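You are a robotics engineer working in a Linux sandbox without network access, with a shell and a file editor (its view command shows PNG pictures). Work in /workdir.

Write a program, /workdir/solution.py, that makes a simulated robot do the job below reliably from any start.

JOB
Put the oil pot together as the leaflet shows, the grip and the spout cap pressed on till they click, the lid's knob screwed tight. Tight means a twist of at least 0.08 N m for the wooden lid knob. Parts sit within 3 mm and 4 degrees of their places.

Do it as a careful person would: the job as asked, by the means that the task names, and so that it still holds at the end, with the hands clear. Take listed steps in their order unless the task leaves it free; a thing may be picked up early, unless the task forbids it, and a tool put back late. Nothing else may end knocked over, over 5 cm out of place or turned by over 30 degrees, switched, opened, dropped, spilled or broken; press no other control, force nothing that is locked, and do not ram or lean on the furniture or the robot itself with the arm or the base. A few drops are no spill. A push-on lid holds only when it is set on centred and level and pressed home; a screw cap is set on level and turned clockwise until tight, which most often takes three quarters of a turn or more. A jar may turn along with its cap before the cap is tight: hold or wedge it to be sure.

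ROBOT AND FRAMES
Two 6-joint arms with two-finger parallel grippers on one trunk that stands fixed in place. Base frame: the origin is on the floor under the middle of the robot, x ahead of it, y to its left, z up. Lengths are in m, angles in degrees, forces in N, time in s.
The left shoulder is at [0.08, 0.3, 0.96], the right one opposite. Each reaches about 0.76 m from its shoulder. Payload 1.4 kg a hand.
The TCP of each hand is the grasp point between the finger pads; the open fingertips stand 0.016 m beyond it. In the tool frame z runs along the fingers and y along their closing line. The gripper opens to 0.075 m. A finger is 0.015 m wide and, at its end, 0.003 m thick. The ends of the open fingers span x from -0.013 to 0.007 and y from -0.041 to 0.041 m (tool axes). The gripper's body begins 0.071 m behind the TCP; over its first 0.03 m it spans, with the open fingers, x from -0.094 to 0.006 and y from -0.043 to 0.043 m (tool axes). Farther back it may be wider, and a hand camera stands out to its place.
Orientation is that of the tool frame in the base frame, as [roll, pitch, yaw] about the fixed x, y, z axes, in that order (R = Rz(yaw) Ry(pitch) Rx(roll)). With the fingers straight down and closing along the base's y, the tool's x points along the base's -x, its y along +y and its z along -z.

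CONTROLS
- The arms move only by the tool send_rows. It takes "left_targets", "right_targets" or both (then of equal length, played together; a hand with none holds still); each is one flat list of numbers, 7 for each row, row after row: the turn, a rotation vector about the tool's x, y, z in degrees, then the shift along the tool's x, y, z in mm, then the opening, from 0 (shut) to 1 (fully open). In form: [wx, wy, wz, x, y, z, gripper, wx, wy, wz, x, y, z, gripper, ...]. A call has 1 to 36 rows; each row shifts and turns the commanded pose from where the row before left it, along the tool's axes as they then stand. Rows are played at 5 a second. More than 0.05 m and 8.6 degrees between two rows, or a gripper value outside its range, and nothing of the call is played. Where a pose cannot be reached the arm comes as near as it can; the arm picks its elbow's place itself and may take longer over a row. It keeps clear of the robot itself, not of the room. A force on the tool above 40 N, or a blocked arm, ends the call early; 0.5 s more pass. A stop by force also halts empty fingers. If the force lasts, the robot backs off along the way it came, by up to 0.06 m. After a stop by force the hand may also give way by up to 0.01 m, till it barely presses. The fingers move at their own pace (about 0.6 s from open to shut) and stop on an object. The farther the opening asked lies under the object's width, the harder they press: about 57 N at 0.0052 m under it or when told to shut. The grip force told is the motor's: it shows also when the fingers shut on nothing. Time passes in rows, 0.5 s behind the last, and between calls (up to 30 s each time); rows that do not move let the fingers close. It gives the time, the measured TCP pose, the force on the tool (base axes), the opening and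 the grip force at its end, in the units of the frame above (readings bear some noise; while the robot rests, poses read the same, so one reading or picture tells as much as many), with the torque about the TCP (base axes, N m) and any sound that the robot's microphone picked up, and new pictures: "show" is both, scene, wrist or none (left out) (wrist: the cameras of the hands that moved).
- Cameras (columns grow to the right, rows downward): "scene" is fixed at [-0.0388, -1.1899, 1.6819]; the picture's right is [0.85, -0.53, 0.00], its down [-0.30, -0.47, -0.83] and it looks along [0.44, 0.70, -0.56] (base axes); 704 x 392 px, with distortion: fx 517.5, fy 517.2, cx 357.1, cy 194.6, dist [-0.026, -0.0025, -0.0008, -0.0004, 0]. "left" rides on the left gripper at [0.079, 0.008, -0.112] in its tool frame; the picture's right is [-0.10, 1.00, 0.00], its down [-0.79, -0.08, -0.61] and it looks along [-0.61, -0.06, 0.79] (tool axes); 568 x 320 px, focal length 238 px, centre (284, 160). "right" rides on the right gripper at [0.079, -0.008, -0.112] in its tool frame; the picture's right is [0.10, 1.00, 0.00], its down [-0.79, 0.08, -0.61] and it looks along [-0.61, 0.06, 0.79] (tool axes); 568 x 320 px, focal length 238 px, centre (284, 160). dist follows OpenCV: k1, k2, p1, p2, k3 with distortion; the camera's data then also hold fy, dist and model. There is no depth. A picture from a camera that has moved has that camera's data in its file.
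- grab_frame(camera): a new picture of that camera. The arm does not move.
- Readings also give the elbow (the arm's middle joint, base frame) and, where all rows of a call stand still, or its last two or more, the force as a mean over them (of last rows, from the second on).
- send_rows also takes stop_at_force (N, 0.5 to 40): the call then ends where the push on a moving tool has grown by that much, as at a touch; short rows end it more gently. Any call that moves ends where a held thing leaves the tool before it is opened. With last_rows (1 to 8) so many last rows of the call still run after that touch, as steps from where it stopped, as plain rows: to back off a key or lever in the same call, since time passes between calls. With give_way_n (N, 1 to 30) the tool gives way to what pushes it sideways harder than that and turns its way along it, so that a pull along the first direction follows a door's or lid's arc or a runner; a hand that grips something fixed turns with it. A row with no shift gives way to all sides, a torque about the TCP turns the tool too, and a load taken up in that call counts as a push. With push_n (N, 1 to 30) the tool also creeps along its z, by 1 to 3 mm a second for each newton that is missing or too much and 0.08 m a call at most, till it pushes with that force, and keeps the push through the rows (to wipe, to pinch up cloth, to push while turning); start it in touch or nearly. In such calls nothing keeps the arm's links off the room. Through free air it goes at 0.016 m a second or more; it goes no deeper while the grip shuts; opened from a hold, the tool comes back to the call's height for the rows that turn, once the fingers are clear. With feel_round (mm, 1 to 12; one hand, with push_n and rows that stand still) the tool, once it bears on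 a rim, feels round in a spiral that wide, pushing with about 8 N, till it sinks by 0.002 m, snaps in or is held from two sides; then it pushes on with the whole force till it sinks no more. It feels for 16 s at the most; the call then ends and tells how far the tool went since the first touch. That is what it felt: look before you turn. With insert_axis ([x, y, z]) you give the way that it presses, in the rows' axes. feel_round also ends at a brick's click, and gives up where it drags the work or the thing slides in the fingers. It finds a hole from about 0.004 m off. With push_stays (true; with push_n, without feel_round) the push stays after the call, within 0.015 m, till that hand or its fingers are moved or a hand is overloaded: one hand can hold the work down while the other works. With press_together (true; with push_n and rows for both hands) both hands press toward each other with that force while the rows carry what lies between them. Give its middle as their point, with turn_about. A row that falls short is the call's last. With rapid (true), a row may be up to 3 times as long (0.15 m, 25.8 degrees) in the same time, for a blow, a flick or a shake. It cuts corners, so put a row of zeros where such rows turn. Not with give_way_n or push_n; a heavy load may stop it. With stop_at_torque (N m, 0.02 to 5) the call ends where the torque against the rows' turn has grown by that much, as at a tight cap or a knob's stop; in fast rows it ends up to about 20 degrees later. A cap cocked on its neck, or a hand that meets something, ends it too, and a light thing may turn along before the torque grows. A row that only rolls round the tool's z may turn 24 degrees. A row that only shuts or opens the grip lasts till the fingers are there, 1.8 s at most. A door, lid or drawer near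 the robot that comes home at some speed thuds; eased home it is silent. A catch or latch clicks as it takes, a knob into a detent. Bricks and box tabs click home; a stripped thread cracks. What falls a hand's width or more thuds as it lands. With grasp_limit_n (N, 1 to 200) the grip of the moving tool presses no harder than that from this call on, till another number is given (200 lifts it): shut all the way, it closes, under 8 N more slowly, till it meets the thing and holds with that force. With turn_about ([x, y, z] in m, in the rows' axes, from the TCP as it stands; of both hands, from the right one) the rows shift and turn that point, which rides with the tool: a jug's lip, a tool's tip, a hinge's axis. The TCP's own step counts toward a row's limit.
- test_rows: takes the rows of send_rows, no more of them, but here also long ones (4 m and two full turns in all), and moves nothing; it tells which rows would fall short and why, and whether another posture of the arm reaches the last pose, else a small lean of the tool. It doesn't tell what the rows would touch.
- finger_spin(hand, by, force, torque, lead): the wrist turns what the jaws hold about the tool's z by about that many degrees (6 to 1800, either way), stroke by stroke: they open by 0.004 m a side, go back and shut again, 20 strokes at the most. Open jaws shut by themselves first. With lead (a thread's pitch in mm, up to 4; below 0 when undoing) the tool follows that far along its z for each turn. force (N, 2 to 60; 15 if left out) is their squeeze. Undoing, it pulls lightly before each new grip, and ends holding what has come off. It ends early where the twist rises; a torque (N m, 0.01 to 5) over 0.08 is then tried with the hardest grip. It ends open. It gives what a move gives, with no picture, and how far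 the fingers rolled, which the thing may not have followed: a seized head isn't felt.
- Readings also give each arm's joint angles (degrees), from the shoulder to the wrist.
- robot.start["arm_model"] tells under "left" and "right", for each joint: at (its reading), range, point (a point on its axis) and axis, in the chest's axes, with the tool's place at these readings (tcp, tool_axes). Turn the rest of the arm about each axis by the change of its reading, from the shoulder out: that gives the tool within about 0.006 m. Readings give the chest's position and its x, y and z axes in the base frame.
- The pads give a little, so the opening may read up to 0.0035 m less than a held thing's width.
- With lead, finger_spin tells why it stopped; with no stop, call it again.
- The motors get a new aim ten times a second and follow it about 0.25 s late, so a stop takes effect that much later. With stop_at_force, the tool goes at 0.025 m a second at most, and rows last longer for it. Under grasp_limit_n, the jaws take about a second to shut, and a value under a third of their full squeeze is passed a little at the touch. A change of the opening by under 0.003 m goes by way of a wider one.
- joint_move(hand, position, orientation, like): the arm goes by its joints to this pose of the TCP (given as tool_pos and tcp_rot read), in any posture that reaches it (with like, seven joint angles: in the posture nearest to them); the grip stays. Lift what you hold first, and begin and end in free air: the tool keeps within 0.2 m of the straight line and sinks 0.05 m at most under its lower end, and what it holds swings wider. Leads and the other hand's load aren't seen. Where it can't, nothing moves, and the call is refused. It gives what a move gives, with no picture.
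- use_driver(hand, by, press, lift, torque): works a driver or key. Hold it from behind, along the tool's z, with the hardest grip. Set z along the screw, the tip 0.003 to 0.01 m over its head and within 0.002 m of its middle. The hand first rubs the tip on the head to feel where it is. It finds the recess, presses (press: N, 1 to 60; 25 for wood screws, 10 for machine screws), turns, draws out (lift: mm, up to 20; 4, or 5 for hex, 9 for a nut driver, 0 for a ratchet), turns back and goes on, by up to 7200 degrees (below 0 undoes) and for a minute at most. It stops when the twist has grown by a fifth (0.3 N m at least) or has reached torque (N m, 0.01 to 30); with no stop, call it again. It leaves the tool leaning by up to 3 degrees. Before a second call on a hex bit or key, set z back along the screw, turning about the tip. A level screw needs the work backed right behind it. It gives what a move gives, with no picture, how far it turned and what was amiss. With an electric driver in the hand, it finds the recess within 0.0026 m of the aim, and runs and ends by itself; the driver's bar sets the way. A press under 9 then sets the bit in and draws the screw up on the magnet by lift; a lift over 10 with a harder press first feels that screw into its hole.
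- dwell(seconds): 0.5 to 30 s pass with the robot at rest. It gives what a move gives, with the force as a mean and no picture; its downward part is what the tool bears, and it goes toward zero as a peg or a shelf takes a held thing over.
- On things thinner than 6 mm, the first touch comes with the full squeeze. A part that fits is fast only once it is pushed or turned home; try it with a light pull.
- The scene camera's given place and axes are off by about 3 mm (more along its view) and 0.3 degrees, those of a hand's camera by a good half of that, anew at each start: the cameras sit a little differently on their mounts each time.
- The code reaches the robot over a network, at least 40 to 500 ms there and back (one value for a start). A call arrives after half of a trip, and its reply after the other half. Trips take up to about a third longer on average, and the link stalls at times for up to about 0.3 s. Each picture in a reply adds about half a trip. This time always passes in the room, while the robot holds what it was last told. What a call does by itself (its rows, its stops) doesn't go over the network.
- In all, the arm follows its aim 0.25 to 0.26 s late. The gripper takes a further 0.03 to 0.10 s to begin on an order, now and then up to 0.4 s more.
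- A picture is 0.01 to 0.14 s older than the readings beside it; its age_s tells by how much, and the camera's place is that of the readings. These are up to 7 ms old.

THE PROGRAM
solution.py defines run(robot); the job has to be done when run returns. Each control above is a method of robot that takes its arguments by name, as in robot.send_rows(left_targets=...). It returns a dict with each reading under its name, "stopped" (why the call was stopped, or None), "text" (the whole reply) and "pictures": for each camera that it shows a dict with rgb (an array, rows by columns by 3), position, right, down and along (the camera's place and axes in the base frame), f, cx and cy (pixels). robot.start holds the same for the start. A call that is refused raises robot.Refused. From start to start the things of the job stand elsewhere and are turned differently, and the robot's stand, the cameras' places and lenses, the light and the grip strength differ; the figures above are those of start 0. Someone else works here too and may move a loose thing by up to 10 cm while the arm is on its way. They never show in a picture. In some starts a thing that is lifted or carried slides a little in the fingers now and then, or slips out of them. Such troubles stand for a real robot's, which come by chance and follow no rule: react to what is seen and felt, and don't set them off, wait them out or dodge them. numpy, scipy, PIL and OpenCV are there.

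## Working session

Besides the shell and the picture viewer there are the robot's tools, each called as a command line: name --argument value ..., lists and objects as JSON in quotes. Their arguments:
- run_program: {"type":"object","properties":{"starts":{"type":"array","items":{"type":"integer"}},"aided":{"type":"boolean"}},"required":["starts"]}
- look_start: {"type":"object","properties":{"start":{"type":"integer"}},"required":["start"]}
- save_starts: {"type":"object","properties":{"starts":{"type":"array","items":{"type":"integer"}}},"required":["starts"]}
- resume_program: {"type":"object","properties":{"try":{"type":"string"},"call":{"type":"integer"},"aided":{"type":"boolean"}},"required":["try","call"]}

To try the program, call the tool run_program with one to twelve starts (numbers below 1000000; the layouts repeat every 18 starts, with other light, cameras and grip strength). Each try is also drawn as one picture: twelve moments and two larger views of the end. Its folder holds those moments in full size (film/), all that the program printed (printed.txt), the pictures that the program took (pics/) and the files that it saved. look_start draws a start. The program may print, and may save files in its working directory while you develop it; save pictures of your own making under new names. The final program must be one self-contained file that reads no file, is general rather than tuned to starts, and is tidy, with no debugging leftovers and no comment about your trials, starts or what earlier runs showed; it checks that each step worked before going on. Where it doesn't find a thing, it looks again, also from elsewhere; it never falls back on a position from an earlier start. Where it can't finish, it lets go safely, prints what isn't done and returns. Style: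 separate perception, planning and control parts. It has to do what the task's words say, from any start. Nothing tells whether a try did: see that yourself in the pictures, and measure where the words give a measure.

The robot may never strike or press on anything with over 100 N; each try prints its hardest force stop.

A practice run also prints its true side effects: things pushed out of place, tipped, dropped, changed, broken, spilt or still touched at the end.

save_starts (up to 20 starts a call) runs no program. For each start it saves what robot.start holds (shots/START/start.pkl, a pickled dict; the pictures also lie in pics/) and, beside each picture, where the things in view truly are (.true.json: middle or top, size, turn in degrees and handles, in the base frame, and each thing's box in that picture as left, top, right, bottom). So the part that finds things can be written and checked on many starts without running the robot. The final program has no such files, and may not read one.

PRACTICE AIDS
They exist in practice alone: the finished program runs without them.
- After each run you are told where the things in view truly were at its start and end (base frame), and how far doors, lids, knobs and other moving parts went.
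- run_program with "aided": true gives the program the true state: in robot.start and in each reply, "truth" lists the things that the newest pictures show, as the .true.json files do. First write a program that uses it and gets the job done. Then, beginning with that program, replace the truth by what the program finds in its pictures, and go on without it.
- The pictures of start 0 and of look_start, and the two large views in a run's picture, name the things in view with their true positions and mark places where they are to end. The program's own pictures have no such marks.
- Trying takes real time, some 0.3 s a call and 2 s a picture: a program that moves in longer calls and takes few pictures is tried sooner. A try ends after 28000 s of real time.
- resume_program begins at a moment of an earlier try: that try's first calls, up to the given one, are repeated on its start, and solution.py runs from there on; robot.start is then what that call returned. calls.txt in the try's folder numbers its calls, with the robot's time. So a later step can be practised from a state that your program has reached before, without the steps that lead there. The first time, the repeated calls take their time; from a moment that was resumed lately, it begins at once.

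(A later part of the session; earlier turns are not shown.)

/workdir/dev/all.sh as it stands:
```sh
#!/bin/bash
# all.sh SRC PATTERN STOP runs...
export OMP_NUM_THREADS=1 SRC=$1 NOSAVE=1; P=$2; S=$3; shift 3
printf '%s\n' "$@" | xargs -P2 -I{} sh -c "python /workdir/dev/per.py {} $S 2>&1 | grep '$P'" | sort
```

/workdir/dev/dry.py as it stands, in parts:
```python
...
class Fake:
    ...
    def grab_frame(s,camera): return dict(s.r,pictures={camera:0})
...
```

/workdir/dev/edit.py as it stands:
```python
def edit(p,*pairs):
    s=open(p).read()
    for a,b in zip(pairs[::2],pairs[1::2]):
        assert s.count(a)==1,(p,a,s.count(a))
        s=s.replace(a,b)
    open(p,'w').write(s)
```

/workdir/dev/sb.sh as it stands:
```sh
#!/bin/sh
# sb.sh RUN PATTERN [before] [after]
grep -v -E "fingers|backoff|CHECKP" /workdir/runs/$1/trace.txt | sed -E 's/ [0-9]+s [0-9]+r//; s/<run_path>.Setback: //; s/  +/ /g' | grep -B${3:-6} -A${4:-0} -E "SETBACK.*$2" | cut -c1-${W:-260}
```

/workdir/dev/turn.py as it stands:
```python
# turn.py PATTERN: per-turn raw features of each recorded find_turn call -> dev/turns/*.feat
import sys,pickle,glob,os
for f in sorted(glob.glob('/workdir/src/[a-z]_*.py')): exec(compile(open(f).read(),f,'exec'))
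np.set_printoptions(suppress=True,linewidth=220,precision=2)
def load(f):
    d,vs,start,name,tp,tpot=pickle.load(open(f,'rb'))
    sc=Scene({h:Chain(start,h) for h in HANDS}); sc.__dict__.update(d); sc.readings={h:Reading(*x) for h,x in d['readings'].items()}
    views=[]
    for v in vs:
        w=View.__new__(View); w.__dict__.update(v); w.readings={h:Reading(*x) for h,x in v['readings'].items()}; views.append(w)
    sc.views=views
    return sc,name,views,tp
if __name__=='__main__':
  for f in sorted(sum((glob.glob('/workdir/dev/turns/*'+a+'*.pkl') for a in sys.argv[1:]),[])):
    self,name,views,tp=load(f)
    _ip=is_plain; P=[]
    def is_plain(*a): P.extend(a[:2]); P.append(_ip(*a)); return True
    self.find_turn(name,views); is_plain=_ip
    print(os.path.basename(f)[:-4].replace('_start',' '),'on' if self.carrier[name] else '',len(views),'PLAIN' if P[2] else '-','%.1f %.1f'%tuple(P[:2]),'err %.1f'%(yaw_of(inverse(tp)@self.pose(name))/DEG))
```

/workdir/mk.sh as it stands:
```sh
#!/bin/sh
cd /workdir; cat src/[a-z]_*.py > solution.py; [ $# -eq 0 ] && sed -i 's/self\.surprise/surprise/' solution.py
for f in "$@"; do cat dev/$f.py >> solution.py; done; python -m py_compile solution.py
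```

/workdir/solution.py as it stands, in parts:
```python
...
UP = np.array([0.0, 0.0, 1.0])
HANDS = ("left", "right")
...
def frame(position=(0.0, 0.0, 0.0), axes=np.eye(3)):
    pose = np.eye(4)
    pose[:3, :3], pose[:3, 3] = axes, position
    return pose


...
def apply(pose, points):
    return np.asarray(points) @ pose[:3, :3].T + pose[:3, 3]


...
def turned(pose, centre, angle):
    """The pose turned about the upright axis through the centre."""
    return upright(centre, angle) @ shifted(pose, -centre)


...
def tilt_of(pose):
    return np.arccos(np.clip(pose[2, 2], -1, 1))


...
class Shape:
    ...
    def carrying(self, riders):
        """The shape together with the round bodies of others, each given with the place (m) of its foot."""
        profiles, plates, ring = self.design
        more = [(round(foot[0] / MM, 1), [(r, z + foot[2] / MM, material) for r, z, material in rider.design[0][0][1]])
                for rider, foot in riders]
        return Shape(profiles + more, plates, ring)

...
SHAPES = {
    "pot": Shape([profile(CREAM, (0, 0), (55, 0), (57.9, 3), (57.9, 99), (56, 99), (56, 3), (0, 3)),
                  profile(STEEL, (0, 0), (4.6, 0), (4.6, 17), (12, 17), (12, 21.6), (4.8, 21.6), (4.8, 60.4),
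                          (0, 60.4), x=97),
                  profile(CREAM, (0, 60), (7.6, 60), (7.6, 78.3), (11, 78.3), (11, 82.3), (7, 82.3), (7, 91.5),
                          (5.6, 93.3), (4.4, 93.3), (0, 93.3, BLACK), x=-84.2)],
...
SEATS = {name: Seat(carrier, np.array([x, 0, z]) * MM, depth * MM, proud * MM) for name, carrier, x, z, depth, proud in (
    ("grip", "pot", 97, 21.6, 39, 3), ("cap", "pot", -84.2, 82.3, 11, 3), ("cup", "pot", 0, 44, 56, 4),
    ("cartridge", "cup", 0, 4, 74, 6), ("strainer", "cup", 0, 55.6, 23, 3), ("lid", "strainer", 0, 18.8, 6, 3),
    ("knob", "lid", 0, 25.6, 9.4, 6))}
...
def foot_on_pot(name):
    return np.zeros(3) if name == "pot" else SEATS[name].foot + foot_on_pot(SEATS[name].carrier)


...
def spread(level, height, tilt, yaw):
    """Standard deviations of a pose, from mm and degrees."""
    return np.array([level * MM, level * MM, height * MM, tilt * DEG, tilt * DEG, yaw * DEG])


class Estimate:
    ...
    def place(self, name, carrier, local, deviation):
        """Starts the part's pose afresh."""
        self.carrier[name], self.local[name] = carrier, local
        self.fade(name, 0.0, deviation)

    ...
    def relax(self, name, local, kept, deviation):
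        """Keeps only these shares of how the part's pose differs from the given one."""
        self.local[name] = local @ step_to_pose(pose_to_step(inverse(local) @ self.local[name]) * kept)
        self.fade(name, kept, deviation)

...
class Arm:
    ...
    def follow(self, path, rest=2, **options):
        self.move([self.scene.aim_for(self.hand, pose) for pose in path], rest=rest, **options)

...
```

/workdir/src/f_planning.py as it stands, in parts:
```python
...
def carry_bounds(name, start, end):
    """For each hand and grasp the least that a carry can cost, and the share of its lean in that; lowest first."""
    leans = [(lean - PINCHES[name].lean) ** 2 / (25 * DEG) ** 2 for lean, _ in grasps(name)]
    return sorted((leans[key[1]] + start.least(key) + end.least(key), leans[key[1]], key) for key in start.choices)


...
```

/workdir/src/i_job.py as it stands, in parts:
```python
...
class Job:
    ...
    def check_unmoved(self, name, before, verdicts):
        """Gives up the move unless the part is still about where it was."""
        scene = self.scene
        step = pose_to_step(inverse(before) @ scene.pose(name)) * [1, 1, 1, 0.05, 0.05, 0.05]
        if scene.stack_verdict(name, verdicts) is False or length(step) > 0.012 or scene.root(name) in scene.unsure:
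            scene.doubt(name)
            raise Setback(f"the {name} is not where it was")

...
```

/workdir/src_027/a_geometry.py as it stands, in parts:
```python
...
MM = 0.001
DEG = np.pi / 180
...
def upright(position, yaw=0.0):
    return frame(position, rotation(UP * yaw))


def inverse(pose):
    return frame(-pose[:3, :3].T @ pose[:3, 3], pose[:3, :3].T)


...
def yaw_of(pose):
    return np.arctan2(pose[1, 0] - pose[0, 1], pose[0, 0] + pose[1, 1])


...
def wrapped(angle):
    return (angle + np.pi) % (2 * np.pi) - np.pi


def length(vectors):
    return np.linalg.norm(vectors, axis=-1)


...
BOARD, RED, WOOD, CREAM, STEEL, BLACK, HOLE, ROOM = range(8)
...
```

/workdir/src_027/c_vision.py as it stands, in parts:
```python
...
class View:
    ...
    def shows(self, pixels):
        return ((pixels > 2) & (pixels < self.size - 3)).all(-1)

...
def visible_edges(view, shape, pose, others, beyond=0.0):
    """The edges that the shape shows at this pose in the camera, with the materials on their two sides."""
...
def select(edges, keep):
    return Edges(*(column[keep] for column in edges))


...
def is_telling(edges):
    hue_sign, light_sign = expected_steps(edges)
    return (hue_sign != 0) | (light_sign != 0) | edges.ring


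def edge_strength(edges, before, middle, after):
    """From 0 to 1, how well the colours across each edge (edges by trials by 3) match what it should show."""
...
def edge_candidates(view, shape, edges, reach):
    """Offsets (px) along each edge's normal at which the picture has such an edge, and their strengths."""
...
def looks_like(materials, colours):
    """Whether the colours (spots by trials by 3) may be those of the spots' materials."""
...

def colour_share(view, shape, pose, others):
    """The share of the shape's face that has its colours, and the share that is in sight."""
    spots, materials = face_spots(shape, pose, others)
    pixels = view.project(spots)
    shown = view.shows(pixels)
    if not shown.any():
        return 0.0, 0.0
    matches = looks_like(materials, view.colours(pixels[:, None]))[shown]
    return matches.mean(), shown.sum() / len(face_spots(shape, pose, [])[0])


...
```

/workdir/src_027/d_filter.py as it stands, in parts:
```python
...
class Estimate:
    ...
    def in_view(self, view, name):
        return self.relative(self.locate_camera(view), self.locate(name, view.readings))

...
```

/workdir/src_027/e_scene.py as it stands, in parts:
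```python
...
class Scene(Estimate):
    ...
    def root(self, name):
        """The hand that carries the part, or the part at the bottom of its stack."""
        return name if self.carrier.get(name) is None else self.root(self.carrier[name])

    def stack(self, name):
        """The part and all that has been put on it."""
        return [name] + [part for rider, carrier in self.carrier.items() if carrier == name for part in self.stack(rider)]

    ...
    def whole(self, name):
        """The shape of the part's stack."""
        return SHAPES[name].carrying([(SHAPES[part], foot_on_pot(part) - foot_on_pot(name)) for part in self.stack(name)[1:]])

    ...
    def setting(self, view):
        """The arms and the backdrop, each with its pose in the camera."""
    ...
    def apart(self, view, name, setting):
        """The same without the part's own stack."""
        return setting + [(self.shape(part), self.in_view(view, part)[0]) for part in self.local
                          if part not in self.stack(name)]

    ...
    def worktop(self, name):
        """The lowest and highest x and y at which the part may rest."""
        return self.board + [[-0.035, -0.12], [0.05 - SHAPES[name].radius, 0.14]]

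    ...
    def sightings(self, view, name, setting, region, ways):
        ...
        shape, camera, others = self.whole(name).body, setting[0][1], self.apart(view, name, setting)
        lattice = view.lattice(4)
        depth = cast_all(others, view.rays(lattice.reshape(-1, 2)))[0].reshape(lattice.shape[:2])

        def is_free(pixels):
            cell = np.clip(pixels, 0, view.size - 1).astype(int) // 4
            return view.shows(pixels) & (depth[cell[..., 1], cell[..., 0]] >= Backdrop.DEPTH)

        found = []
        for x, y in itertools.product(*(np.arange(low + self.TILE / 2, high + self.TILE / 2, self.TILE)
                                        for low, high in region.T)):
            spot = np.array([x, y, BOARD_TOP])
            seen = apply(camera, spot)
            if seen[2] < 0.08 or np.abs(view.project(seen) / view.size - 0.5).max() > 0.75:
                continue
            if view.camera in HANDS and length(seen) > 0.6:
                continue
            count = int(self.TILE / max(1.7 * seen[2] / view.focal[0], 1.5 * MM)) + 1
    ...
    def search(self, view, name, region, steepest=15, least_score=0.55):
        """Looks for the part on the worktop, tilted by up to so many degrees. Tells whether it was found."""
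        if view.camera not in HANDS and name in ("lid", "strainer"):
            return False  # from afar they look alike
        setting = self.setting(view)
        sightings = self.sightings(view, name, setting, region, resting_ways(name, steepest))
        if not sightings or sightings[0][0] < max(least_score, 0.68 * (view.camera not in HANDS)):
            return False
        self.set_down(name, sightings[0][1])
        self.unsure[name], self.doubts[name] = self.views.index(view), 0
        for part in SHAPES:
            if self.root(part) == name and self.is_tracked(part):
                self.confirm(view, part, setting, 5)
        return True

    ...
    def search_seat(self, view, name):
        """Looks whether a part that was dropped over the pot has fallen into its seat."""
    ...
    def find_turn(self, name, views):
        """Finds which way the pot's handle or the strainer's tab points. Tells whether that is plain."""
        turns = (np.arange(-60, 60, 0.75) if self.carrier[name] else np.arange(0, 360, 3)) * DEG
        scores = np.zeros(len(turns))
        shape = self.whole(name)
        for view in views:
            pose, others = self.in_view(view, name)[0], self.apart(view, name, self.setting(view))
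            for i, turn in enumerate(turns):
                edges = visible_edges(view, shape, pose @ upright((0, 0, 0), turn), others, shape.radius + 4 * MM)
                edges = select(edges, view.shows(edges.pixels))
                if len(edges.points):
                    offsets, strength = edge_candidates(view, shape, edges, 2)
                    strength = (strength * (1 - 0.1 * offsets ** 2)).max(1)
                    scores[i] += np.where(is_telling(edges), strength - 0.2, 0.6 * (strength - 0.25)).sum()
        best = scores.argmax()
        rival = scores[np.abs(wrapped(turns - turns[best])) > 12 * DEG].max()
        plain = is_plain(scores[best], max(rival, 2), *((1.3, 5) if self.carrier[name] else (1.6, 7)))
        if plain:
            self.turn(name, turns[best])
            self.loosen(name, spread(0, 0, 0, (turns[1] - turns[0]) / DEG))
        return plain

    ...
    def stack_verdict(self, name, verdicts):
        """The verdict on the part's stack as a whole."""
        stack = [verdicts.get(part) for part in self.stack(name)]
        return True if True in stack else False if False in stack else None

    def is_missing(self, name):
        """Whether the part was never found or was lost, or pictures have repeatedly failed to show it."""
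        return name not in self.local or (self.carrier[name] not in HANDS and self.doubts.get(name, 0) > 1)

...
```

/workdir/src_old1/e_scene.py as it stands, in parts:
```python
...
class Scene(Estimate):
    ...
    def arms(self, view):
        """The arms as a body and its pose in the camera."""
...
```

```bash
cd /workdir && export OMP_NUM_THREADS=1; ls runs/*/ops.pkl | cut -d/ -f2 | sed 's/_start/_/' | tr '\n' ' '; TURN=1 timeout 570 bash dev/all.sh /workdir/src " turn " 40 $(for r in runs/01[89]*/ops.pkl runs/02[0-3]*/ops.pkl; do basename $(dirname $r); done) > /tmp/turns2.txt 2>&1; ls dev/turns | wc -l
```

```text
017_0 017_10 017_11 017_3 018_10 018_11 018_13 018_14 018_16 018_17 018_2 018_3 018_4 018_6 018_7 022_100 022_105 022_107 022_108 022_109 022_120 022_132 022_135 022_147 022_152 022_5 022_6 023_122 023_132 023_148 023_150 023_24 023_42 025_202 025_206 025_208 025_209 025_210 026_209 027_101 027_125 027_126 027_133 027_136 027_139 027_142 027_150 028_118 028_122 028_131 028_137 028_143 028_144 028_146 028_148 028_151 028_155 130
```

```bash
cd /workdir && export OMP_NUM_THREADS=1; grep -n "BOARD, RED" src/a_geometry.py; cat > /tmp/tv.py <<'E'
exec(open('/workdir/dev/turn.py').read().split("if __name__")[0])
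for f in sorted(glob.glob('/workdir/dev/turns/*.pkl'))[int(sys.argv[1])::2]:
  if os.path.exists(f[:-4]+'.npz'): continue
  self,name,views,tp=load(f)
  shape=self.whole(name); turns = (np.arange(-60, 60, 0.75) if self.carrier[name] else np.arange(0, 360, 3)) * DEG; err=wrapped(turns+yaw_of(inverse(tp)@self.pose(name)))/DEG
  F=np.zeros((len(views),len(turns),7))
  for k,view in enumerate(views):
    pose, others = self.in_view(view, name)[0], self.apart(view, name, self.setting(view))
    for i,turn in enumerate(turns):
        T=pose @ upright((0, 0, 0), turn)
        edges = visible_edges(view, shape, T, others, shape.radius + 4 * MM); edges = select(edges, view.shows(edges.pixels))
        if len(edges.points):
            offsets, strength = edge_candidates(view, shape, edges, 2); strength = (strength * (1 - 0.1 * offsets ** 2)).max(1); t=is_telling(edges)
            colours = view.colours(edges.pixels[:, None] + edges.normals[:, None] * [[-2.5], [2.5]])
            m=edges.sides.ravel(); ok=(looks_like(np.minimum(m,6),colours.reshape(-1,1,3))[:,0]|(m==ROOM)).reshape(-1,2).all(1)
            room=(edges.sides==ROOM).any(1)
            F[k,i]=strength[t].sum(),t.sum(),strength[~t].sum(),(~t).sum(),(strength*ok)[t].sum(),(strength*ok)[~t].sum(),(strength*(ok|~room))[~t].sum()
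  np.savez(f[:-4]+'.npz',F=F,err=err,on=bool(self.carrier[name]))
E
(python /tmp/tv.py 0 & python /tmp/tv.py 1; wait)
cat > /tmp/te.py <<'E'
import numpy as np,glob,os
def ev(S,err):
    b=S.argmax(); r=S[np.abs((err-err[b]+180)%360-180)>12].max(); return '%5.1f %5.1f e%4.0f'%(S[b],r,err[b])
for kind in ('pot','strainer','on'):
 print(kind)
 for f in sorted(glob.glob('/workdir/dev/turns/*.npz')):
    d=np.load(f); F=d['F'].sum(0); err=d['err']
    if ('on' if d['on'] else f[:-4].split('_')[-1])!=kind: continue
    A=F[:,0]-.2*F[:,1]+.6*(F[:,2]-.25*F[:,3]); B=F[:,0]-.2*F[:,1]+.6*(F[:,6]-.25*F[:,3]); C=F[:,0]-.2*F[:,1]+.6*(F[:,6]-.15*F[:,3])
    def weak(S):
        b=S.argmax(); r=max(2,S[np.abs((err-err[b]+180)%360-180)>12].max()); k,l=(1.3,5) if d['on'] else (1.6,7); return S[b]<1.5*max(k*r,r+l) or abs(err[b])>6
    if weak(A) or weak(B) or weak(C): print(os.path.basename(f)[:-4].replace('_start',' ').rsplit('_',1)[0].ljust(14),len(d['F']),' | '.join(ev(S,err) for S in (A,B,C)))
E
python /tmp/te.py
```

```text
175:BOARD, RED, WOOD, CREAM, STEEL, BLACK, HOLE, ROOM = range(8)
pot
028 151_65     1  11.6   6.2 e  -1 |  11.6   6.2 e  -1 |  14.0   9.3 e  -1
strainer
022 100_17     4   5.8   3.6 e  71 |   2.3  -3.1 e   2 |   5.1  -0.6 e   2
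022 135_17     5  11.5  -0.2 e   0 |  10.7  -0.2 e   0 |  11.9   1.3 e   0
022 147_17     4  10.7   0.4 e   0 |  10.7  -2.2 e   0 |  11.9  -1.1 e   0
027 136_17     5   8.3   5.1 e   2 |   8.3  -3.1 e   2 |  10.9  -0.5 e   2
027 136_19     6   8.8   6.7 e   2 |   8.8  -6.5 e   2 |  13.1  -3.0 e   2
027 136_21     7   8.7   6.9 e   2 |   8.7  -9.3 e   2 |  14.3  -4.1 e   2
027 136_23     7  20.9   8.9 e  -1 |  20.9 -12.2 e  -1 |  28.8  -4.7 e  -1
028 118_17     5   7.1   6.1 e  -1 |   7.1  -3.5 e  -1 |   9.5  -0.2 e  -1
028 118_19     6   8.6   7.6 e  95 |   7.6  -6.2 e   2 |  11.7  -1.3 e   2
028 118_21     7  12.4   8.8 e  -1 |  12.4  -7.1 e  -1 |  18.1  -1.8 e  -1
028 118_23     7  14.8   9.8 e  89 |   8.0 -10.4 e  -1 |  15.9  -2.7 e  -1
on
027 126_450    4  13.4   4.1 e   0 |  12.9   4.1 e   0 |  20.6  12.4 e   0
027 126_484    4  16.1   6.1 e   0 |  16.1   6.1 e   0 |  24.0  14.5 e   0
027 136_666    4  17.8   4.6 e   0 |  17.8   4.6 e   0 |  24.4  13.0 e   0
027 136_693    4   8.7   0.1 e   1 |   8.7  -0.3 e   1 |  13.4   7.0 e   0
```

```bash
cd /workdir && export OMP_NUM_THREADS=1; python - <<'E'
import sys; sys.path.insert(0,'dev')
from edit import edit
edit('src/c_vision.py',
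"""def colour_share(view, shape, pose, others):
""",
"""def edge_evidence(view, shape, edges):
    \"\"\"How strongly the picture speaks for these edges or, below 0, against them.\"\"\"
    offsets, strength = edge_candidates(view, shape, edges, 2)
    strength = (strength * (1 - 0.1 * offsets ** 2)).max(1)
    inward = 2.5 * np.diff(edges.sides == ROOM, axis=1, prepend=0)[:, 1:] * -edges.normals
    own = looks_like(np.minimum(edges.sides.min(1), HOLE), view.colours((edges.pixels + inward)[:, None]))[:, 0]
    strength *= own | (edges.sides != ROOM).all(1)  # the room is full of other things' edges
    return np.where(is_telling(edges), strength - 0.2, 0.6 * (strength - 0.25)).sum()


def colour_share(view, shape, pose, others):
""")
edit('src/c_vision.py',
"""    inward = 2.5 * np.diff(edges.sides == ROOM, axis=1, prepend=0)[:, 1:] * -edges.normals
    own = looks_like(np.minimum(edges.sides.min(1), HOLE), view.colours((edges.pixels + inward)[:, None]))[:, 0]
    strength *= own | (edges.sides != ROOM).all(1)  # the room is full of other things' edges
    return np.where(is_telling(edges), strength - 0.2, 0.6 * (strength - 0.25)).sum()
""",
"""    inside = edges.pixels + edges.normals * np.where(edges.sides[:, :1] == ROOM, 2.5, -2.5)
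    own = looks_like(edges.sides.min(1, initial=HOLE), view.colours(inside[:, None]))[:, 0]
    credible = own | (edges.sides != ROOM).all(1)  # the room is full of other things' edges
    return np.where(is_telling(edges), strength - 0.2, 0.6 * (strength * credible - 0.25)).sum()
""")
edit('src/e_scene.py',
"""                    offsets, strength = edge_candidates(view, shape, edges, 2)
                    strength = (strength * (1 - 0.1 * offsets ** 2)).max(1)
                    scores[i] += np.where(is_telling(edges), strength - 0.2, 0.6 * (strength - 0.25)).sum()
""",
"""                    scores[i] += edge_evidence(view, shape, edges)
""",
"""        plain = is_plain(scores[best], max(rival, 2), *((1.3, 5) if self.carrier[name] else (1.6, 7)))
""",
"""        least, ratio, lead = (7, 1.3, 5) if self.carrier[name] else (4, 1.6, 7)
        plain = scores[best] > least and is_plain(scores[best], rival, ratio, lead)
""")
edit('src/i_job.py',
"""        if scene.stack_verdict(name, verdicts) is False or length(step) > 0.012 or scene.root(name) in scene.unsure:
""",
"""        gone = scene.stack_verdict(name, verdicts) is False or scene.is_missing(name)
        if gone or length(step) > 0.012 or scene.root(name) in scene.unsure:
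""")
E
python dev/turn.py 028_start118 027_start136 022_start100 028_start151 2>&1 | tail -40
```

```text
022 100_17_pot  5 PLAIN 119.2 -10.8 err -1.0
Traceback (most recent call last):
  File "/workdir/dev/turn.py", line 19, in <module>
    print(os.path.basename(f)[:-4].replace('_start',' '),'on' if self.carrier[name] else '',len(views),'PLAIN' if P[2] else '-','%.1f %.1f'%tuple(P[:2]),'err %.1f'%(yaw_of(inverse(tp)@self.pose(name))/DEG))
                                                                                                                  ~^^^
IndexError: list index out of range
```

```bash
cd /workdir && export OMP_NUM_THREADS=1; python - <<'E'
import sys; sys.path.insert(0,'dev')
from edit import edit
edit('src/e_scene.py',"plain = scores[best] > least and is_plain(scores[best], rival, ratio, lead)","plain = is_plain(scores[best], rival, ratio, lead) and scores[best] > least")
E
python dev/turn.py 028_start118 027_start136 022_start100 028_start151 2>&1 | tail -40 | tr '\n' ';'; echo; grep -n "is_plain" dev/spy.py; W=220 sh dev/sb.sh 028_start137 "get at" 6 4;  W=220 sh dev/sb.sh 028_start131 "not where" 3 2
```

```text
022 100_17_pot  5 PLAIN 119.2 -10.8 err -1.0;022 100_17_strainer  4 - 2.3 -3.1 err -16.0;027 136_17_pot  5 PLAIN 122.1 -3.7 err -1.0;027 136_17_strainer  5 PLAIN 8.3 -3.1 err 2.0;027 136_19_strainer  6 PLAIN 8.8 -6.5 err 2.0;027 136_21_strainer  7 PLAIN 8.7 -9.3 err 2.0;027 136_23_strainer  7 PLAIN 20.9 -12.2 err -1.0;027 136_666_strainer on 4 PLAIN 17.8 4.6 err 0.4;027 136_693_strainer on 4 PLAIN 8.7 -0.3 err 0.9;028 118_17_pot  5 PLAIN 113.1 -2.0 err -1.0;028 118_17_strainer  5 PLAIN 7.1 -3.5 err -1.0;028 118_19_strainer  6 PLAIN 7.6 -6.2 err 2.0;028 118_21_strainer  7 PLAIN 12.4 -7.1 err -1.0;028 118_23_strainer  7 PLAIN 8.0 -10.4 err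 -1.0;028 151_18_pot  5 PLAIN 158.4 -15.6 err 0.0;028 151_18_strainer  6 PLAIN 61.1 -4.7 err -0.0;028 151_486_strainer on 4 PLAIN 32.4 -9.9 err 0.0;028 151_520_strainer on 4 PLAIN 28.2 -8.1 err 0.6;028 151_65_pot  1 - 11.6 6.2 err -1.0;028 151_67_pot  2 PLAIN 43.1 6.9 err -1.0;
49:_ip=is_plain
50:def is_plain(*a): LAST['plain']=np.array(a[:2],float); return _ip(*a)
[160] sink 0.6 -0.4,0.2,27.5 L-13 F1 | 0.9,0.1,23.9 L-10 F-3 | 1.1,-0.7,22.8 L-6 F0 | 0.1,-0.1,16.3 L-6 F3 | -0.4,-0.4,12.1 L-4 F1 | 0.2,-0.6,8.2 L-2 F1 | -0.3,0.2,3.6 L-3 F1 | -0.2,-0.4,1.3 L-3 F0 | -0.2,0.3,0.6 L-2 F0
[160] settle left [ 0.2 -0.3 -0.6 0.2 -0. 0.1]
[164] look 33 left pot?.32/15/.0/.0/-1 cup+.74/125/1.0/.7/3 stra+.87/73/1.0/1.0/0 grip+.60/35/.9/.8/1 knob+.78/18/.9/1.0/0
[165] look 34 right pot+.54/44/1.0/.5/1 cup+.83/86/1.0/.7/13 grip+1.00/40/1.0/.3/1
[165] PUT cup pot [0.551, -0.007, 0.838] -90.0
[165] SITS cup [ 0.1 -1.1 0.5 -0.3 -0.4 0. ] TRUE[-0. -1. 0.] t0
[165] SETBACK neither hand can get at the cartridge
[165] SEEK cartridge
[166] travel right [ 285.4 -382.2 999.2] q [-19. -8. 106. 70. 92. -1.] err [-1. -1.2 -0.2 -0.2 0.2 -0.5]
[167] travel left [650.6 263.7 859.7] q [ 4. 53. 59. 31. 91. -3.] err [ 2. 2.3 -5.3 0.2 0.4 0.5]
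[168] look 35 left cart-.56/39/.4/1.0/-1
[97] travel right [ 285.5 -382. 999. ] q [-20. -3. 103. 73. 89. -0.] err [-0.4 0.2 -1. 0.3 -0.1 -0.1]
[98] travel left [457.2 198.6 920.2] q [16. 17. 99. 37. 92. 2.] err [ 1.2 2.4 1.1 -0. -0.5 0.6]
[99] look 26 left pot+.52/71/.7/.5/0 cup-.01/1/.4/1.0/-1 cap+1.00/35/1.0/1.0/1
[99] SETBACK the cup is not where it was
[99] SEEK cup
[100] travel left [426.6 157.2 920.2] q [22. 27. 83. 58. 92. 0.] err [-1.2 -1.7 -0.9 0.1 0.4 -0.6]
```

```bash
cd /workdir && ./mk.sh && awk 'length>125{print FILENAME":"FNR": "length": "$0}' src/*.py; python -m pyflakes solution.py 2>&1 | head; grep -n -E "open\(|pickle|truth|print\(|surprise" solution.py; wc solution.py
```

```text
src/c_vision.py:169: 126:     strength = edge_strength(edges, colours[rows, columns - half - 3], colours[:, columns], colours[rows, columns + half + 3])
src/e_scene.py:60: 126:         return SHAPES[name].carrying([(SHAPES[part], foot_on_pot(part) - foot_on_pot(name)) for part in self.stack(name)[1:]])
src/e_scene.py:133: 126:                 self.relax(name, frame(SEATS[name].foot), [0.7, 0.7, 0, 0, 0, 1], spread(0.9, 0.25, 0.15, name == "strainer"))
src/e_scene.py:237: 130:                 if scores.max() > 0.3 and all(length(pose[:2, 3] - place) > 0.025 for part, place in self.decoys if part == name):
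src/e_scene.py:284: 127:             self.place(name, SEATS[name].carrier, frame(SEATS[name].foot + UP * share * SEATS[name].depth), spread(6, 6, 8, 8))
src/e_scene.py:367: 128:             elif not self.carrier[name] and self.stack_verdict(name, verdicts) is False and tilt_of(self.pose(name)) < 30 * DEG:
src/f_planning.py:234: 133:     for x, y, heading in itertools.product(*(np.arange(low + margin, high - margin, 0.06) for low, high in scene.board.T), headings):
src/f_planning.py:249: 132:             options.append((carry_bounds(name, start or place, place)[0][0] + carry_bounds(name, onward, end)[0][0], place, onward))
src/h_lookout.py:12: 126:         picture = self.arms[camera].picture() if camera in HANDS else self.robot.grab_frame(camera=camera)["pictures"][camera]
src/h_lookout.py:109: 129:             if not scene.is_missing(name) or scene.search_seat(view, name) or scene.search(view, name, scene.worktop(name), 180):
src/h_lookout.py:140: 128:         return apply(self.scene.pose("pot"), foot_on_pot(name) + [0, -aside, SHAPES[name].height * (1 - 0.7 * (name == "lid"))])
src/i_job.py:227: 126:         arm.follow([turned(start, axis, turn) for turn in np.linspace(back, 0, int(abs(back) / (7.5 * DEG)) + 2)[1:]], rest=1)
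python3.13: No module named pyflakes
851:        surprise = pull @ twists @ shared @ pull
852:        if surprise > gate:
2308:                print(f"Setback: {trouble}.")
2318:            print(f"Done: {steps.pop(0)[0]}.")
2321:        print("Not done: " + "; ".join(text for text, _ in steps) + "." if steps else "The oil pot is put together.")
  2325  14006 116659 solution.py
```

```bash
cd /workdir && sed -n 22,177p src/a_geometry.py; cat src/d_filter.py
```

```text
# Geometry
# ======================================================================================

MM = 0.001
DEG = np.pi / 180
UP = np.array([0.0, 0.0, 1.0])
HANDS = ("left", "right")
FULL_OPENING = 0.075
BOARD_TOP = 0.788
COUNTER_TOP = 0.780

# What the job allows and asks.
ALLOWED_SHIFT = 3 * MM
ALLOWED_TURN = 4 * DEG
TIGHT_TWIST = 0.08
SNUG_TWIST = 0.05


def skew(v):
    return np.array([[0.0, -v[2], v[1]], [v[2], 0.0, -v[0]], [-v[1], v[0], 0.0]])


def rotation(vector):
    return cv2.Rodrigues(np.asarray(vector, float))[0]


def rotation_vector(matrix):
    return Rotation.from_matrix(matrix).as_rotvec()


def frame(position=(0.0, 0.0, 0.0), axes=np.eye(3)):
    pose = np.eye(4)
    pose[:3, :3], pose[:3, 3] = axes, position
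    return pose


def upright(position, yaw=0.0):
    return frame(position, rotation(UP * yaw))


def inverse(pose):
    return frame(-pose[:3, :3].T @ pose[:3, 3], pose[:3, :3].T)


def apply(pose, points):
    return np.asarray(points) @ pose[:3, :3].T + pose[:3, 3]


def step_to_pose(step):
    return frame(step[:3], rotation(step[3:]))


def pose_to_step(pose):
    return np.r_[pose[:3, 3], rotation_vector(pose[:3, :3])]


def adjoint(pose):
    """Carries a small shift and turn from the pose's own axes to those of its parent."""
    axes = pose[:3, :3]
    return np.block([[axes, skew(pose[:3, 3]) @ axes], [np.zeros((3, 3)), axes]])


def shifted(pose, shift):
    return frame(pose[:3, 3] + shift, pose[:3, :3])


def raised(pose, height):
    return shifted(pose, UP * height)


def turned(pose, centre, angle):
    """The pose turned about the upright axis through the centre."""
    return upright(centre, angle) @ shifted(pose, -centre)


def yaw_of(pose):
    return np.arctan2(pose[1, 0] - pose[0, 1], pose[0, 0] + pose[1, 1])


def tilt_of(pose):
    return np.arccos(np.clip(pose[2, 2], -1, 1))


def wrapped(angle):
    return (angle + np.pi) % (2 * np.pi) - np.pi


def length(vectors):
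    return np.linalg.norm(vectors, axis=-1)


def other_hand(hand):
    return HANDS[1 - HANDS.index(hand)]


class Chain:
    """Forward and inverse kinematics of one arm, from the model that the robot gives."""

    JOINTS = [0, 1, 3, 4, 5, 6]

    def __init__(self, start, hand):
        model = start["arm_model"][hand]
        chest = frame(start["chest position"], np.transpose(start["chest axes"]))
        self.home = np.radians(model["at"])[self.JOINTS]
        self.limits = np.radians(model["range"])[self.JOINTS]
        self.limits[2, 0] = 24 * DEG  # the elbow stays short of straight
        self.points = apply(chest, model["point"])[self.JOINTS]
        axes = np.array(model["axis"])[self.JOINTS] @ chest[:3, :3].T
        self.axes = axes / length(axes)[:, None]
        self.tool = step_to_pose(pose_to_step(chest @ frame(model["tcp"], np.transpose(model["tool_axes"]))))
        self.base = self.points[0]
        wrist = self.points[5] + self.axes[5] * (self.axes[5] @ (self.points[4] - self.points[5]))
        self.wrist = apply(inverse(self.tool), wrist)
        self.links = length(np.diff([*self.points[1:4], wrist], axis=0))
        self.signs = np.sign(self.angles(self.forward(self.home + 0.05)[0]) - self.angles(self.tool))
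        self.zero = self.home - self.signs * self.angles(self.tool)

    def forward(self, joints):
        """The tool's pose, and each joint's twist and place in the base frame."""
        turn, shift = np.eye(3), np.zeros(3)
        points, axes = np.empty((6, 3)), np.empty((6, 3))
        for i in range(6):
            points[i], axes[i] = turn @ self.points[i] + shift, turn @ self.axes[i]
            turn = turn @ rotation(self.axes[i] * (joints[i] - self.home[i]))
            shift = points[i] - turn @ self.points[i]
        return frame(shift, turn) @ self.tool, np.vstack([np.cross(points, axes).T, axes.T]), points

    def bearing(self, point):
        return np.arctan2(point[1] - self.base[1], point[0] - self.base[0])

    def solve(self, pose):
        """Joint angles that give this pose; out of reach, those of the arm stretched toward it."""
        return self.zero + self.signs * self.angles(pose)

    def angles(self, pose):
        upper, fore, last = self.links
        wrist, shoulder = apply(pose, self.wrist) - self.base, self.points[1] - self.base
        bearing = np.arctan2(wrist[1], wrist[0])
        out, side, up = rotation(-UP * bearing) @ pose[:3, :3]
        pitch = np.arctan2(-up[2], out[2])
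        hinge = -np.sin(pitch) * out - np.cos(pitch) * up
        ahead = length(wrist[:2]) - length(shoulder[:2]) - last * np.cos(pitch)
        above = wrist[2] - shoulder[2] + last * np.sin(pitch)
        bend = np.arccos(np.clip((ahead ** 2 + above ** 2 - upper ** 2 - fore ** 2) / (2 * upper * fore), -1, 1))
        stoop = np.arctan2(ahead, above) - np.arctan2(fore * np.sin(bend), upper + fore * np.cos(bend))
        return np.array([bearing, stoop, bend, pitch - stoop - bend, np.arcsin(np.clip(side[2], -1, 1)),
                         np.arctan2(hinge[1], hinge[0])])

    def room(self, joints):
        """How far the joints are from their nearest limit."""
        return min((joints - self.limits[:, 0]).min(), (self.limits[:, 1] - joints).min())


BOARD, RED, WOOD, CREAM, STEEL, BLACK, HOLE, ROOM = range(8)


# ======================================================================================
# Perception: where the hands, the cameras and the parts truly are
# ======================================================================================

Reading = namedtuple("Reading", "pose joints opening force slack")


def read_hand(reply, hand):
    axes = Rotation.from_euler("xyz", reply[hand + "_tcp_rot"], degrees=True).as_matrix()
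    return Reading(frame(reply[hand + "_tool_pos"], axes), np.radians(reply[hand + "_joint angles"])[Chain.JOINTS],
                   reply[hand + "_gripper_width"], np.array(reply.get(hand + "_mean force", reply[hand + "_force"])),
                   np.zeros(6))


def spread(level, height, tilt, yaw):
    """Standard deviations of a pose, from mm and degrees."""
    return np.array([level * MM, level * MM, height * MM, tilt * DEG, tilt * DEG, yaw * DEG])


class Estimate:
    """A Kalman filter over the arms' joint errors, the cameras' mounts and the poses of the parts.

    A part's pose is kept relative to its carrier: the room (None), a hand or another part.
    """

    PLAY = np.array([0.06, 0.05, 0.07, 0.09, 0.09, 0.09]) * DEG
    BACKLASH = np.array([0.07, 0.0, 0.0, 0.0, 0.025, 0.025]) * DEG

    def __init__(self, chains):
        self.chains = chains
        blocks = {"scene": spread(3, 6, 0.35, 0.35)}
        for hand in HANDS:
            blocks[hand, "foot"] = spread(4.5, 3, 0.35, 0.2)
            blocks[hand, "offset"] = np.array([0.4, 0.5, 0.7, 2.5, 2.0, 3.0]) * DEG
            blocks[hand, "sag"] = np.full(3, 0.8 * DEG)
            blocks[hand, "play"] = self.PLAY
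            blocks[hand] = spread(2, 2.5, 0.25, 0.25)
        blocks.update({name: spread(1, 1, 1, 1) for name in SHAPES})
        ends = np.cumsum([len(block) for block in blocks.values()])
        self.at = {key: slice(end - len(block), end) for (key, block), end in zip(blocks.items(), ends)}
        self.mean = np.zeros(ends[-1])
        root = np.diag(np.concatenate(list(blocks.values())))
        for hand in HANDS:
            foot, wrist = self.at[hand, "foot"].start, self.at[hand, "offset"].start + 3
            root[foot, wrist] = 0.22 * root[wrist, wrist]  # the readings err more in angle than in place
            self.mean[foot + 4] = -0.9 * DEG
            self.mean[self.at[hand, "sag"]] = np.array([1.5, 0.4, 1.3]) * DEG
        self.covariance = root @ root.T
        self.readings, self.local, self.carrier = {}, {}, {}

    def note(self, reply):
        """Takes up new readings; the play of the joints is forgotten as they move."""
        readings = {hand: read_hand(reply, hand) for hand in HANDS}
        for hand, before in self.readings.items():
            moved = readings[hand].joints - before.joints
            readings[hand].slack[:] = np.clip(before.slack - moved, -self.BACKLASH, self.BACKLASH)
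            kept = np.exp(-0.02 - np.abs(moved).max() / (8 * DEG))
            self.fade((hand, "play"), kept, self.PLAY * np.sqrt(1 - kept ** 2))
        self.readings = readings

    def fade(self, key, kept, deviation):
        at = self.at[key]
        self.mean[at] *= kept
        self.covariance[at] *= np.reshape(kept, (-1, 1))
        self.covariance[:, at] *= kept
        self.covariance[at, at] += np.diag(deviation ** 2) if deviation.ndim == 1 else deviation @ deviation.T

    def place(self, name, carrier, local, deviation):
        """Starts the part's pose afresh."""
        self.carrier[name], self.local[name] = carrier, local
        self.fade(name, 0.0, deviation)

    def loosen(self, name, deviation):
        self.fade(name, 1.0, deviation)

    def relax(self, name, local, kept, deviation):
        """Keeps only these shares of how the part's pose differs from the given one."""
        self.local[name] = local @ step_to_pose(pose_to_step(inverse(local) @ self.local[name]) * kept)
        self.fade(name, kept, deviation)

    def turn(self, name, angle):
        """Turns the part about its own axis."""
        spin = upright((0, 0, 0), angle)
        self.local[name] = self.local[name] @ spin
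        change = np.eye(len(self.mean))
        change[self.at[name], self.at[name]] = adjoint(inverse(spin))
        self.covariance = change @ self.covariance @ change.T

    def forget(self, name):
        self.local.pop(name, None)
        self.carrier.pop(name, None)

    def correction(self, hand, joints, slack=0.0):
        """What turns the hand's read pose into the true one, and its twists by the filter's state."""
        chain = self.chains[hand]
        offset, play, sag = (self.at[hand, key] for key in ("offset", "play", "sag"))
        read, by_joint, _ = chain.forward(joints)
        levers = (skew(read[:3, 3]) @ by_joint[3:] - by_joint[:3])[2, 1:4]
        errors = self.mean[offset] + self.mean[play] + slack
        errors[1:4] += self.mean[sag] * levers
        true, by_joint, _ = chain.forward(joints + errors)
        foot, twists = self.adjusted((hand, "foot"), frame(chain.base), np.zeros((6, len(self.mean))))
        twists[:, offset] = twists[:, play] = by_joint
        twists[:, sag] = by_joint[:, 1:4] * levers
        return foot @ frame(-chain.base) @ true @ inverse(read), twists

    def joints_for(self, hand, pose):
        """About the joint angles that are read when the hand truly has this pose."""
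        chain = self.chains[hand]
        foot = frame(chain.base) @ step_to_pose(self.mean[self.at[hand, "foot"]]) @ frame(-chain.base)
        joints = chain.solve(inverse(foot) @ pose) - self.mean[self.at[hand, "offset"]]
        reach = length((pose[:3, 3] - chain.base)[:2])
        joints[1:3] += self.mean[self.at[hand, "sag"]][:2] * [-reach, -0.7 * reach]
        return joints

    def aim_for(self, hand, pose):
        """The pose that is read when the hand truly has this one."""
        return inverse(self.correction(hand, self.joints_for(hand, pose))[0]) @ pose

    def locate(self, name, readings=None):
        """Pose of a hand or part (None: the room) in the base frame, and its twists by the state."""
        if name is None:
            return np.eye(4), np.zeros((6, len(self.mean)))
        if name in HANDS:
            reading = (readings or self.readings)[name]
            change, twists = self.correction(name, reading.joints, reading.slack)
            return change @ reading.pose, twists
        pose, twists = self.locate(self.carrier[name], readings)
        return self.adjusted(name, pose @ self.local[name], twists)

    def locate_camera(self, view):
        if view.camera not in HANDS:
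            return self.adjusted(view.camera, view.told_pose, self.locate(None)[1])
        pose, twists = self.locate(view.camera, view.readings)
        return self.adjusted(view.camera, pose @ inverse(view.readings[view.camera].pose) @ view.told_pose, twists)

    def adjusted(self, key, pose, twists):
        pose = pose @ step_to_pose(self.mean[self.at[key]])
        twists[:, self.at[key]] = adjoint(pose)
        return pose, twists

    @staticmethod
    def relative(viewer, thing):
        return inverse(viewer[0]) @ thing[0], adjoint(inverse(thing[0])) @ (thing[1] - viewer[1])

    def in_view(self, view, name):
        return self.relative(self.locate_camera(view), self.locate(name, view.readings))

    def pose(self, name):
        return self.locate(name)[0]

    def fuse(self, view, name, fit, gate):
        """Takes up a fit, unless it is more surprising (chi square) than the gate. Tells whether it did."""
        floor = np.diag(spread(1, 1, 0, 0) * length(fit.pose[:3, 3]) * 0.8 + spread(0, 0, 0.15, 0.1)) ** 2
        damping = np.linalg.inv(np.eye(6) + fit.information @ floor)
        information, gradient = damping @ fit.information, damping @ fit.gradient
        before = self.mean
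        for _ in range(3):
            pose, twists = self.in_view(view, name)
            residual = gradient - information @ (pose_to_step(inverse(fit.pose) @ pose) + twists @ (before - self.mean))
            shared = self.covariance @ twists.T
            gain = np.linalg.inv(np.eye(6) + information @ twists @ shared)
            pull = gain @ residual
            self.mean = before + shared @ pull
        self.surprise = pull @ twists @ shared @ pull
        if self.surprise > gate:
            self.mean = before
            return False
        self.covariance = self.covariance - shared @ gain @ information @ shared.T
        self.covariance = (self.covariance + self.covariance.T) / 2
        for part in self.local:
            self.local[part] = self.local[part] @ step_to_pose(self.mean[self.at[part]])
            self.mean[self.at[part]] = 0
        return True
```

```bash
cd /workdir && export OMP_NUM_THREADS=1; python - <<'E'
import sys; sys.path.insert(0,'dev')
from edit import edit
edit('src/c_vision.py',
"""    strength = edge_strength(edges, colours[rows, columns - half - 3], colours[:, columns], colours[rows, columns + half + 3])
""",
"""    before, after = colours[rows, columns - half - 3], colours[rows, columns + half + 3]
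    strength = edge_strength(edges, before, colours[:, columns], after)
""")
edit('src/e_scene.py',
"""        return SHAPES[name].carrying([(SHAPES[part], foot_on_pot(part) - foot_on_pot(name)) for part in self.stack(name)[1:]])
""",
"""        riders = self.stack(name)[1:]
        return SHAPES[name].carrying([(SHAPES[part], foot_on_pot(part) - foot_on_pot(name)) for part in riders])
""",
"""                self.relax(name, frame(SEATS[name].foot), [0.7, 0.7, 0, 0, 0, 1], spread(0.9, 0.25, 0.15, name == "strainer"))
""",
"""                play = spread(0.9, 0.25, 0.15, name == "strainer")
                self.relax(name, frame(SEATS[name].foot), [0.7, 0.7, 0, 0, 0, 1], play)
""",
"""        found = []
        for x, y in""",
"""        found, decoys = [], [place for part, place in self.decoys if part == name]
        for x, y in""",
"""all(length(pose[:2, 3] - place) > 0.025 for part, place in self.decoys if part == name):""",
"""all(length(pose[:2, 3] - place) > 0.025 for place in decoys):""",
"""        setting = self.setting(view)
        for share in (0, 0.2, 0.4):
            self.place(name, SEATS[name].carrier, frame(SEATS[name].foot + UP * share * SEATS[name].depth), spread(6, 6, 8, 8))
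""",
"""        seat, setting = SEATS[name], self.setting(view)
        for share in (0, 0.2, 0.4):
            self.place(name, seat.carrier, frame(seat.foot + UP * share * seat.depth), spread(6, 6, 8, 8))
""",
"""            elif not self.carrier[name] and self.stack_verdict(name, verdicts) is False and tilt_of(self.pose(name)) < 30 * DEG:
""",
"""            elif (not self.carrier[name] and self.stack_verdict(name, verdicts) is False
                  and tilt_of(self.pose(name)) < 30 * DEG):
""")
edit('src/f_planning.py',
"""    for x, y, heading in itertools.product(*(np.arange(low + margin, high - margin, 0.06) for low, high in scene.board.T), headings):
""",
"""    grid = [np.arange(low + margin, high - margin, 0.06) for low, high in scene.board.T]
    for x, y, heading in itertools.product(*grid, headings):
""",
"""            options.append((carry_bounds(name, start or place, place)[0][0] + carry_bounds(name, onward, end)[0][0], place, onward))
""",
"""            bound = carry_bounds(name, start or place, place)[0][0] + carry_bounds(name, onward, end)[0][0]
            options.append((bound, place, onward))
""")
edit('src/h_lookout.py',
"""        picture = self.arms[camera].picture() if camera in HANDS else self.robot.grab_frame(camera=camera)["pictures"][camera]
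""",
"""        if camera in HANDS:
            picture = self.arms[camera].picture()
        else:
            picture = self.robot.grab_frame(camera=camera)["pictures"][camera]
""",
"""            if not scene.is_missing(name) or scene.search_seat(view, name) or scene.search(view, name, scene.worktop(name), 180):
""",
"""            if (not scene.is_missing(name) or scene.search_seat(view, name)
                    or scene.search(view, name, scene.worktop(name), 180)):
""",
"""        return apply(self.scene.pose("pot"), foot_on_pot(name) + [0, -aside, SHAPES[name].height * (1 - 0.7 * (name == "lid"))])
""",
"""        height = SHAPES[name].height * (0.3 if name == "lid" else 1)
        return apply(self.scene.pose("pot"), foot_on_pot(name) + [0, -aside, height])
""")
edit('src/i_job.py',
"""        arm.follow([turned(start, axis, turn) for turn in np.linspace(back, 0, int(abs(back) / (7.5 * DEG)) + 2)[1:]], rest=1)
""",
"""        turns = np.linspace(back, 0, int(abs(back) / (7.5 * DEG)) + 2)[1:]
        arm.follow([turned(start, axis, turn) for turn in turns], rest=1)
""")
E
./mk.sh spy; python dev/dry.py 0 28 2>&1 | tail -3; ./mk.sh; rm -rf src_029; cp -r src src_029; python - <<'E'
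import ast,re
s=open('/workdir/solution.py').read(); t=ast.parse(s)
for n in ast.walk(t):
    if isinstance(n,(ast.FunctionDef,ast.ClassDef)) and len(re.findall(r'\b'+n.name+r'\b',s))<2: print('unused',n.name)
for n in t.body:
    if isinstance(n,ast.Assign):
        for x in ast.walk(n.targets[0]):
            if isinstance(x,ast.Name) and len(re.findall(r'\b'+x.id+r'\b',s))<2: print('unused',x.id)
print(len(re.findall(r'\.force\b',s)))
E
NOSAVE=1 python dev/per.py 028_start118 18 2>&1 | grep -E "turn|Error|Trace"
```

```text
Done: set the strainer and the lid straight.
The oil pot is put together.
28 calls 383 pics 95 time 693.9000000000169
0
[17 49s 13r]   turn pot True 5 [113.1  -2. ] err[ 1.9 -2.8 -0.1] tilt 0.1/0 yaw -1.0
[17 49s 15r]   turn strainer True 5 [ 7.1 -3.5] err[-0.2 -3.6  0.3] tilt 0.0/0 yaw -1.0
```

```bash
cd /workdir && cat > dev/clean.py <<'E'
import sys; sys.path.insert(0,'/workdir/dev')
from edit import edit
edit('/workdir/solution.py','"pose joints opening force slack"','"pose joints opening slack"',
'''reply[hand + "_gripper_width"], np.array(reply.get(hand + "_mean force", reply[hand + "_force"])),
                   np.zeros(6))''','''reply[hand + "_gripper_width"], np.zeros(6))''')
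E
cat > mk.sh <<'E'
#!/bin/sh
cd /workdir; cat src/[a-z]_*.py > solution.py; [ $# -eq 0 ] && sed -i 's/self\.surprise/surprise/' solution.py && python dev/clean.py
for f in "$@"; do cat dev/$f.py >> solution.py; done; python -m py_compile solution.py
E
./mk.sh; grep -n "def read_hand" -B3 -A5 solution.py; md5sum solution.py
```

```text
692-Reading = namedtuple("Reading", "pose joints opening slack")
693-
694-
695:def read_hand(reply, hand):
696-    axes = Rotation.from_euler("xyz", reply[hand + "_tcp_rot"], degrees=True).as_matrix()
697-    return Reading(frame(reply[hand + "_tool_pos"], axes), np.radians(reply[hand + "_joint angles"])[Chain.JOINTS],
698-                   reply[hand + "_gripper_width"], np.zeros(6))
699-
700-
a5ecd368cdb3ba5d435ff59602c3d210  solution.py
```

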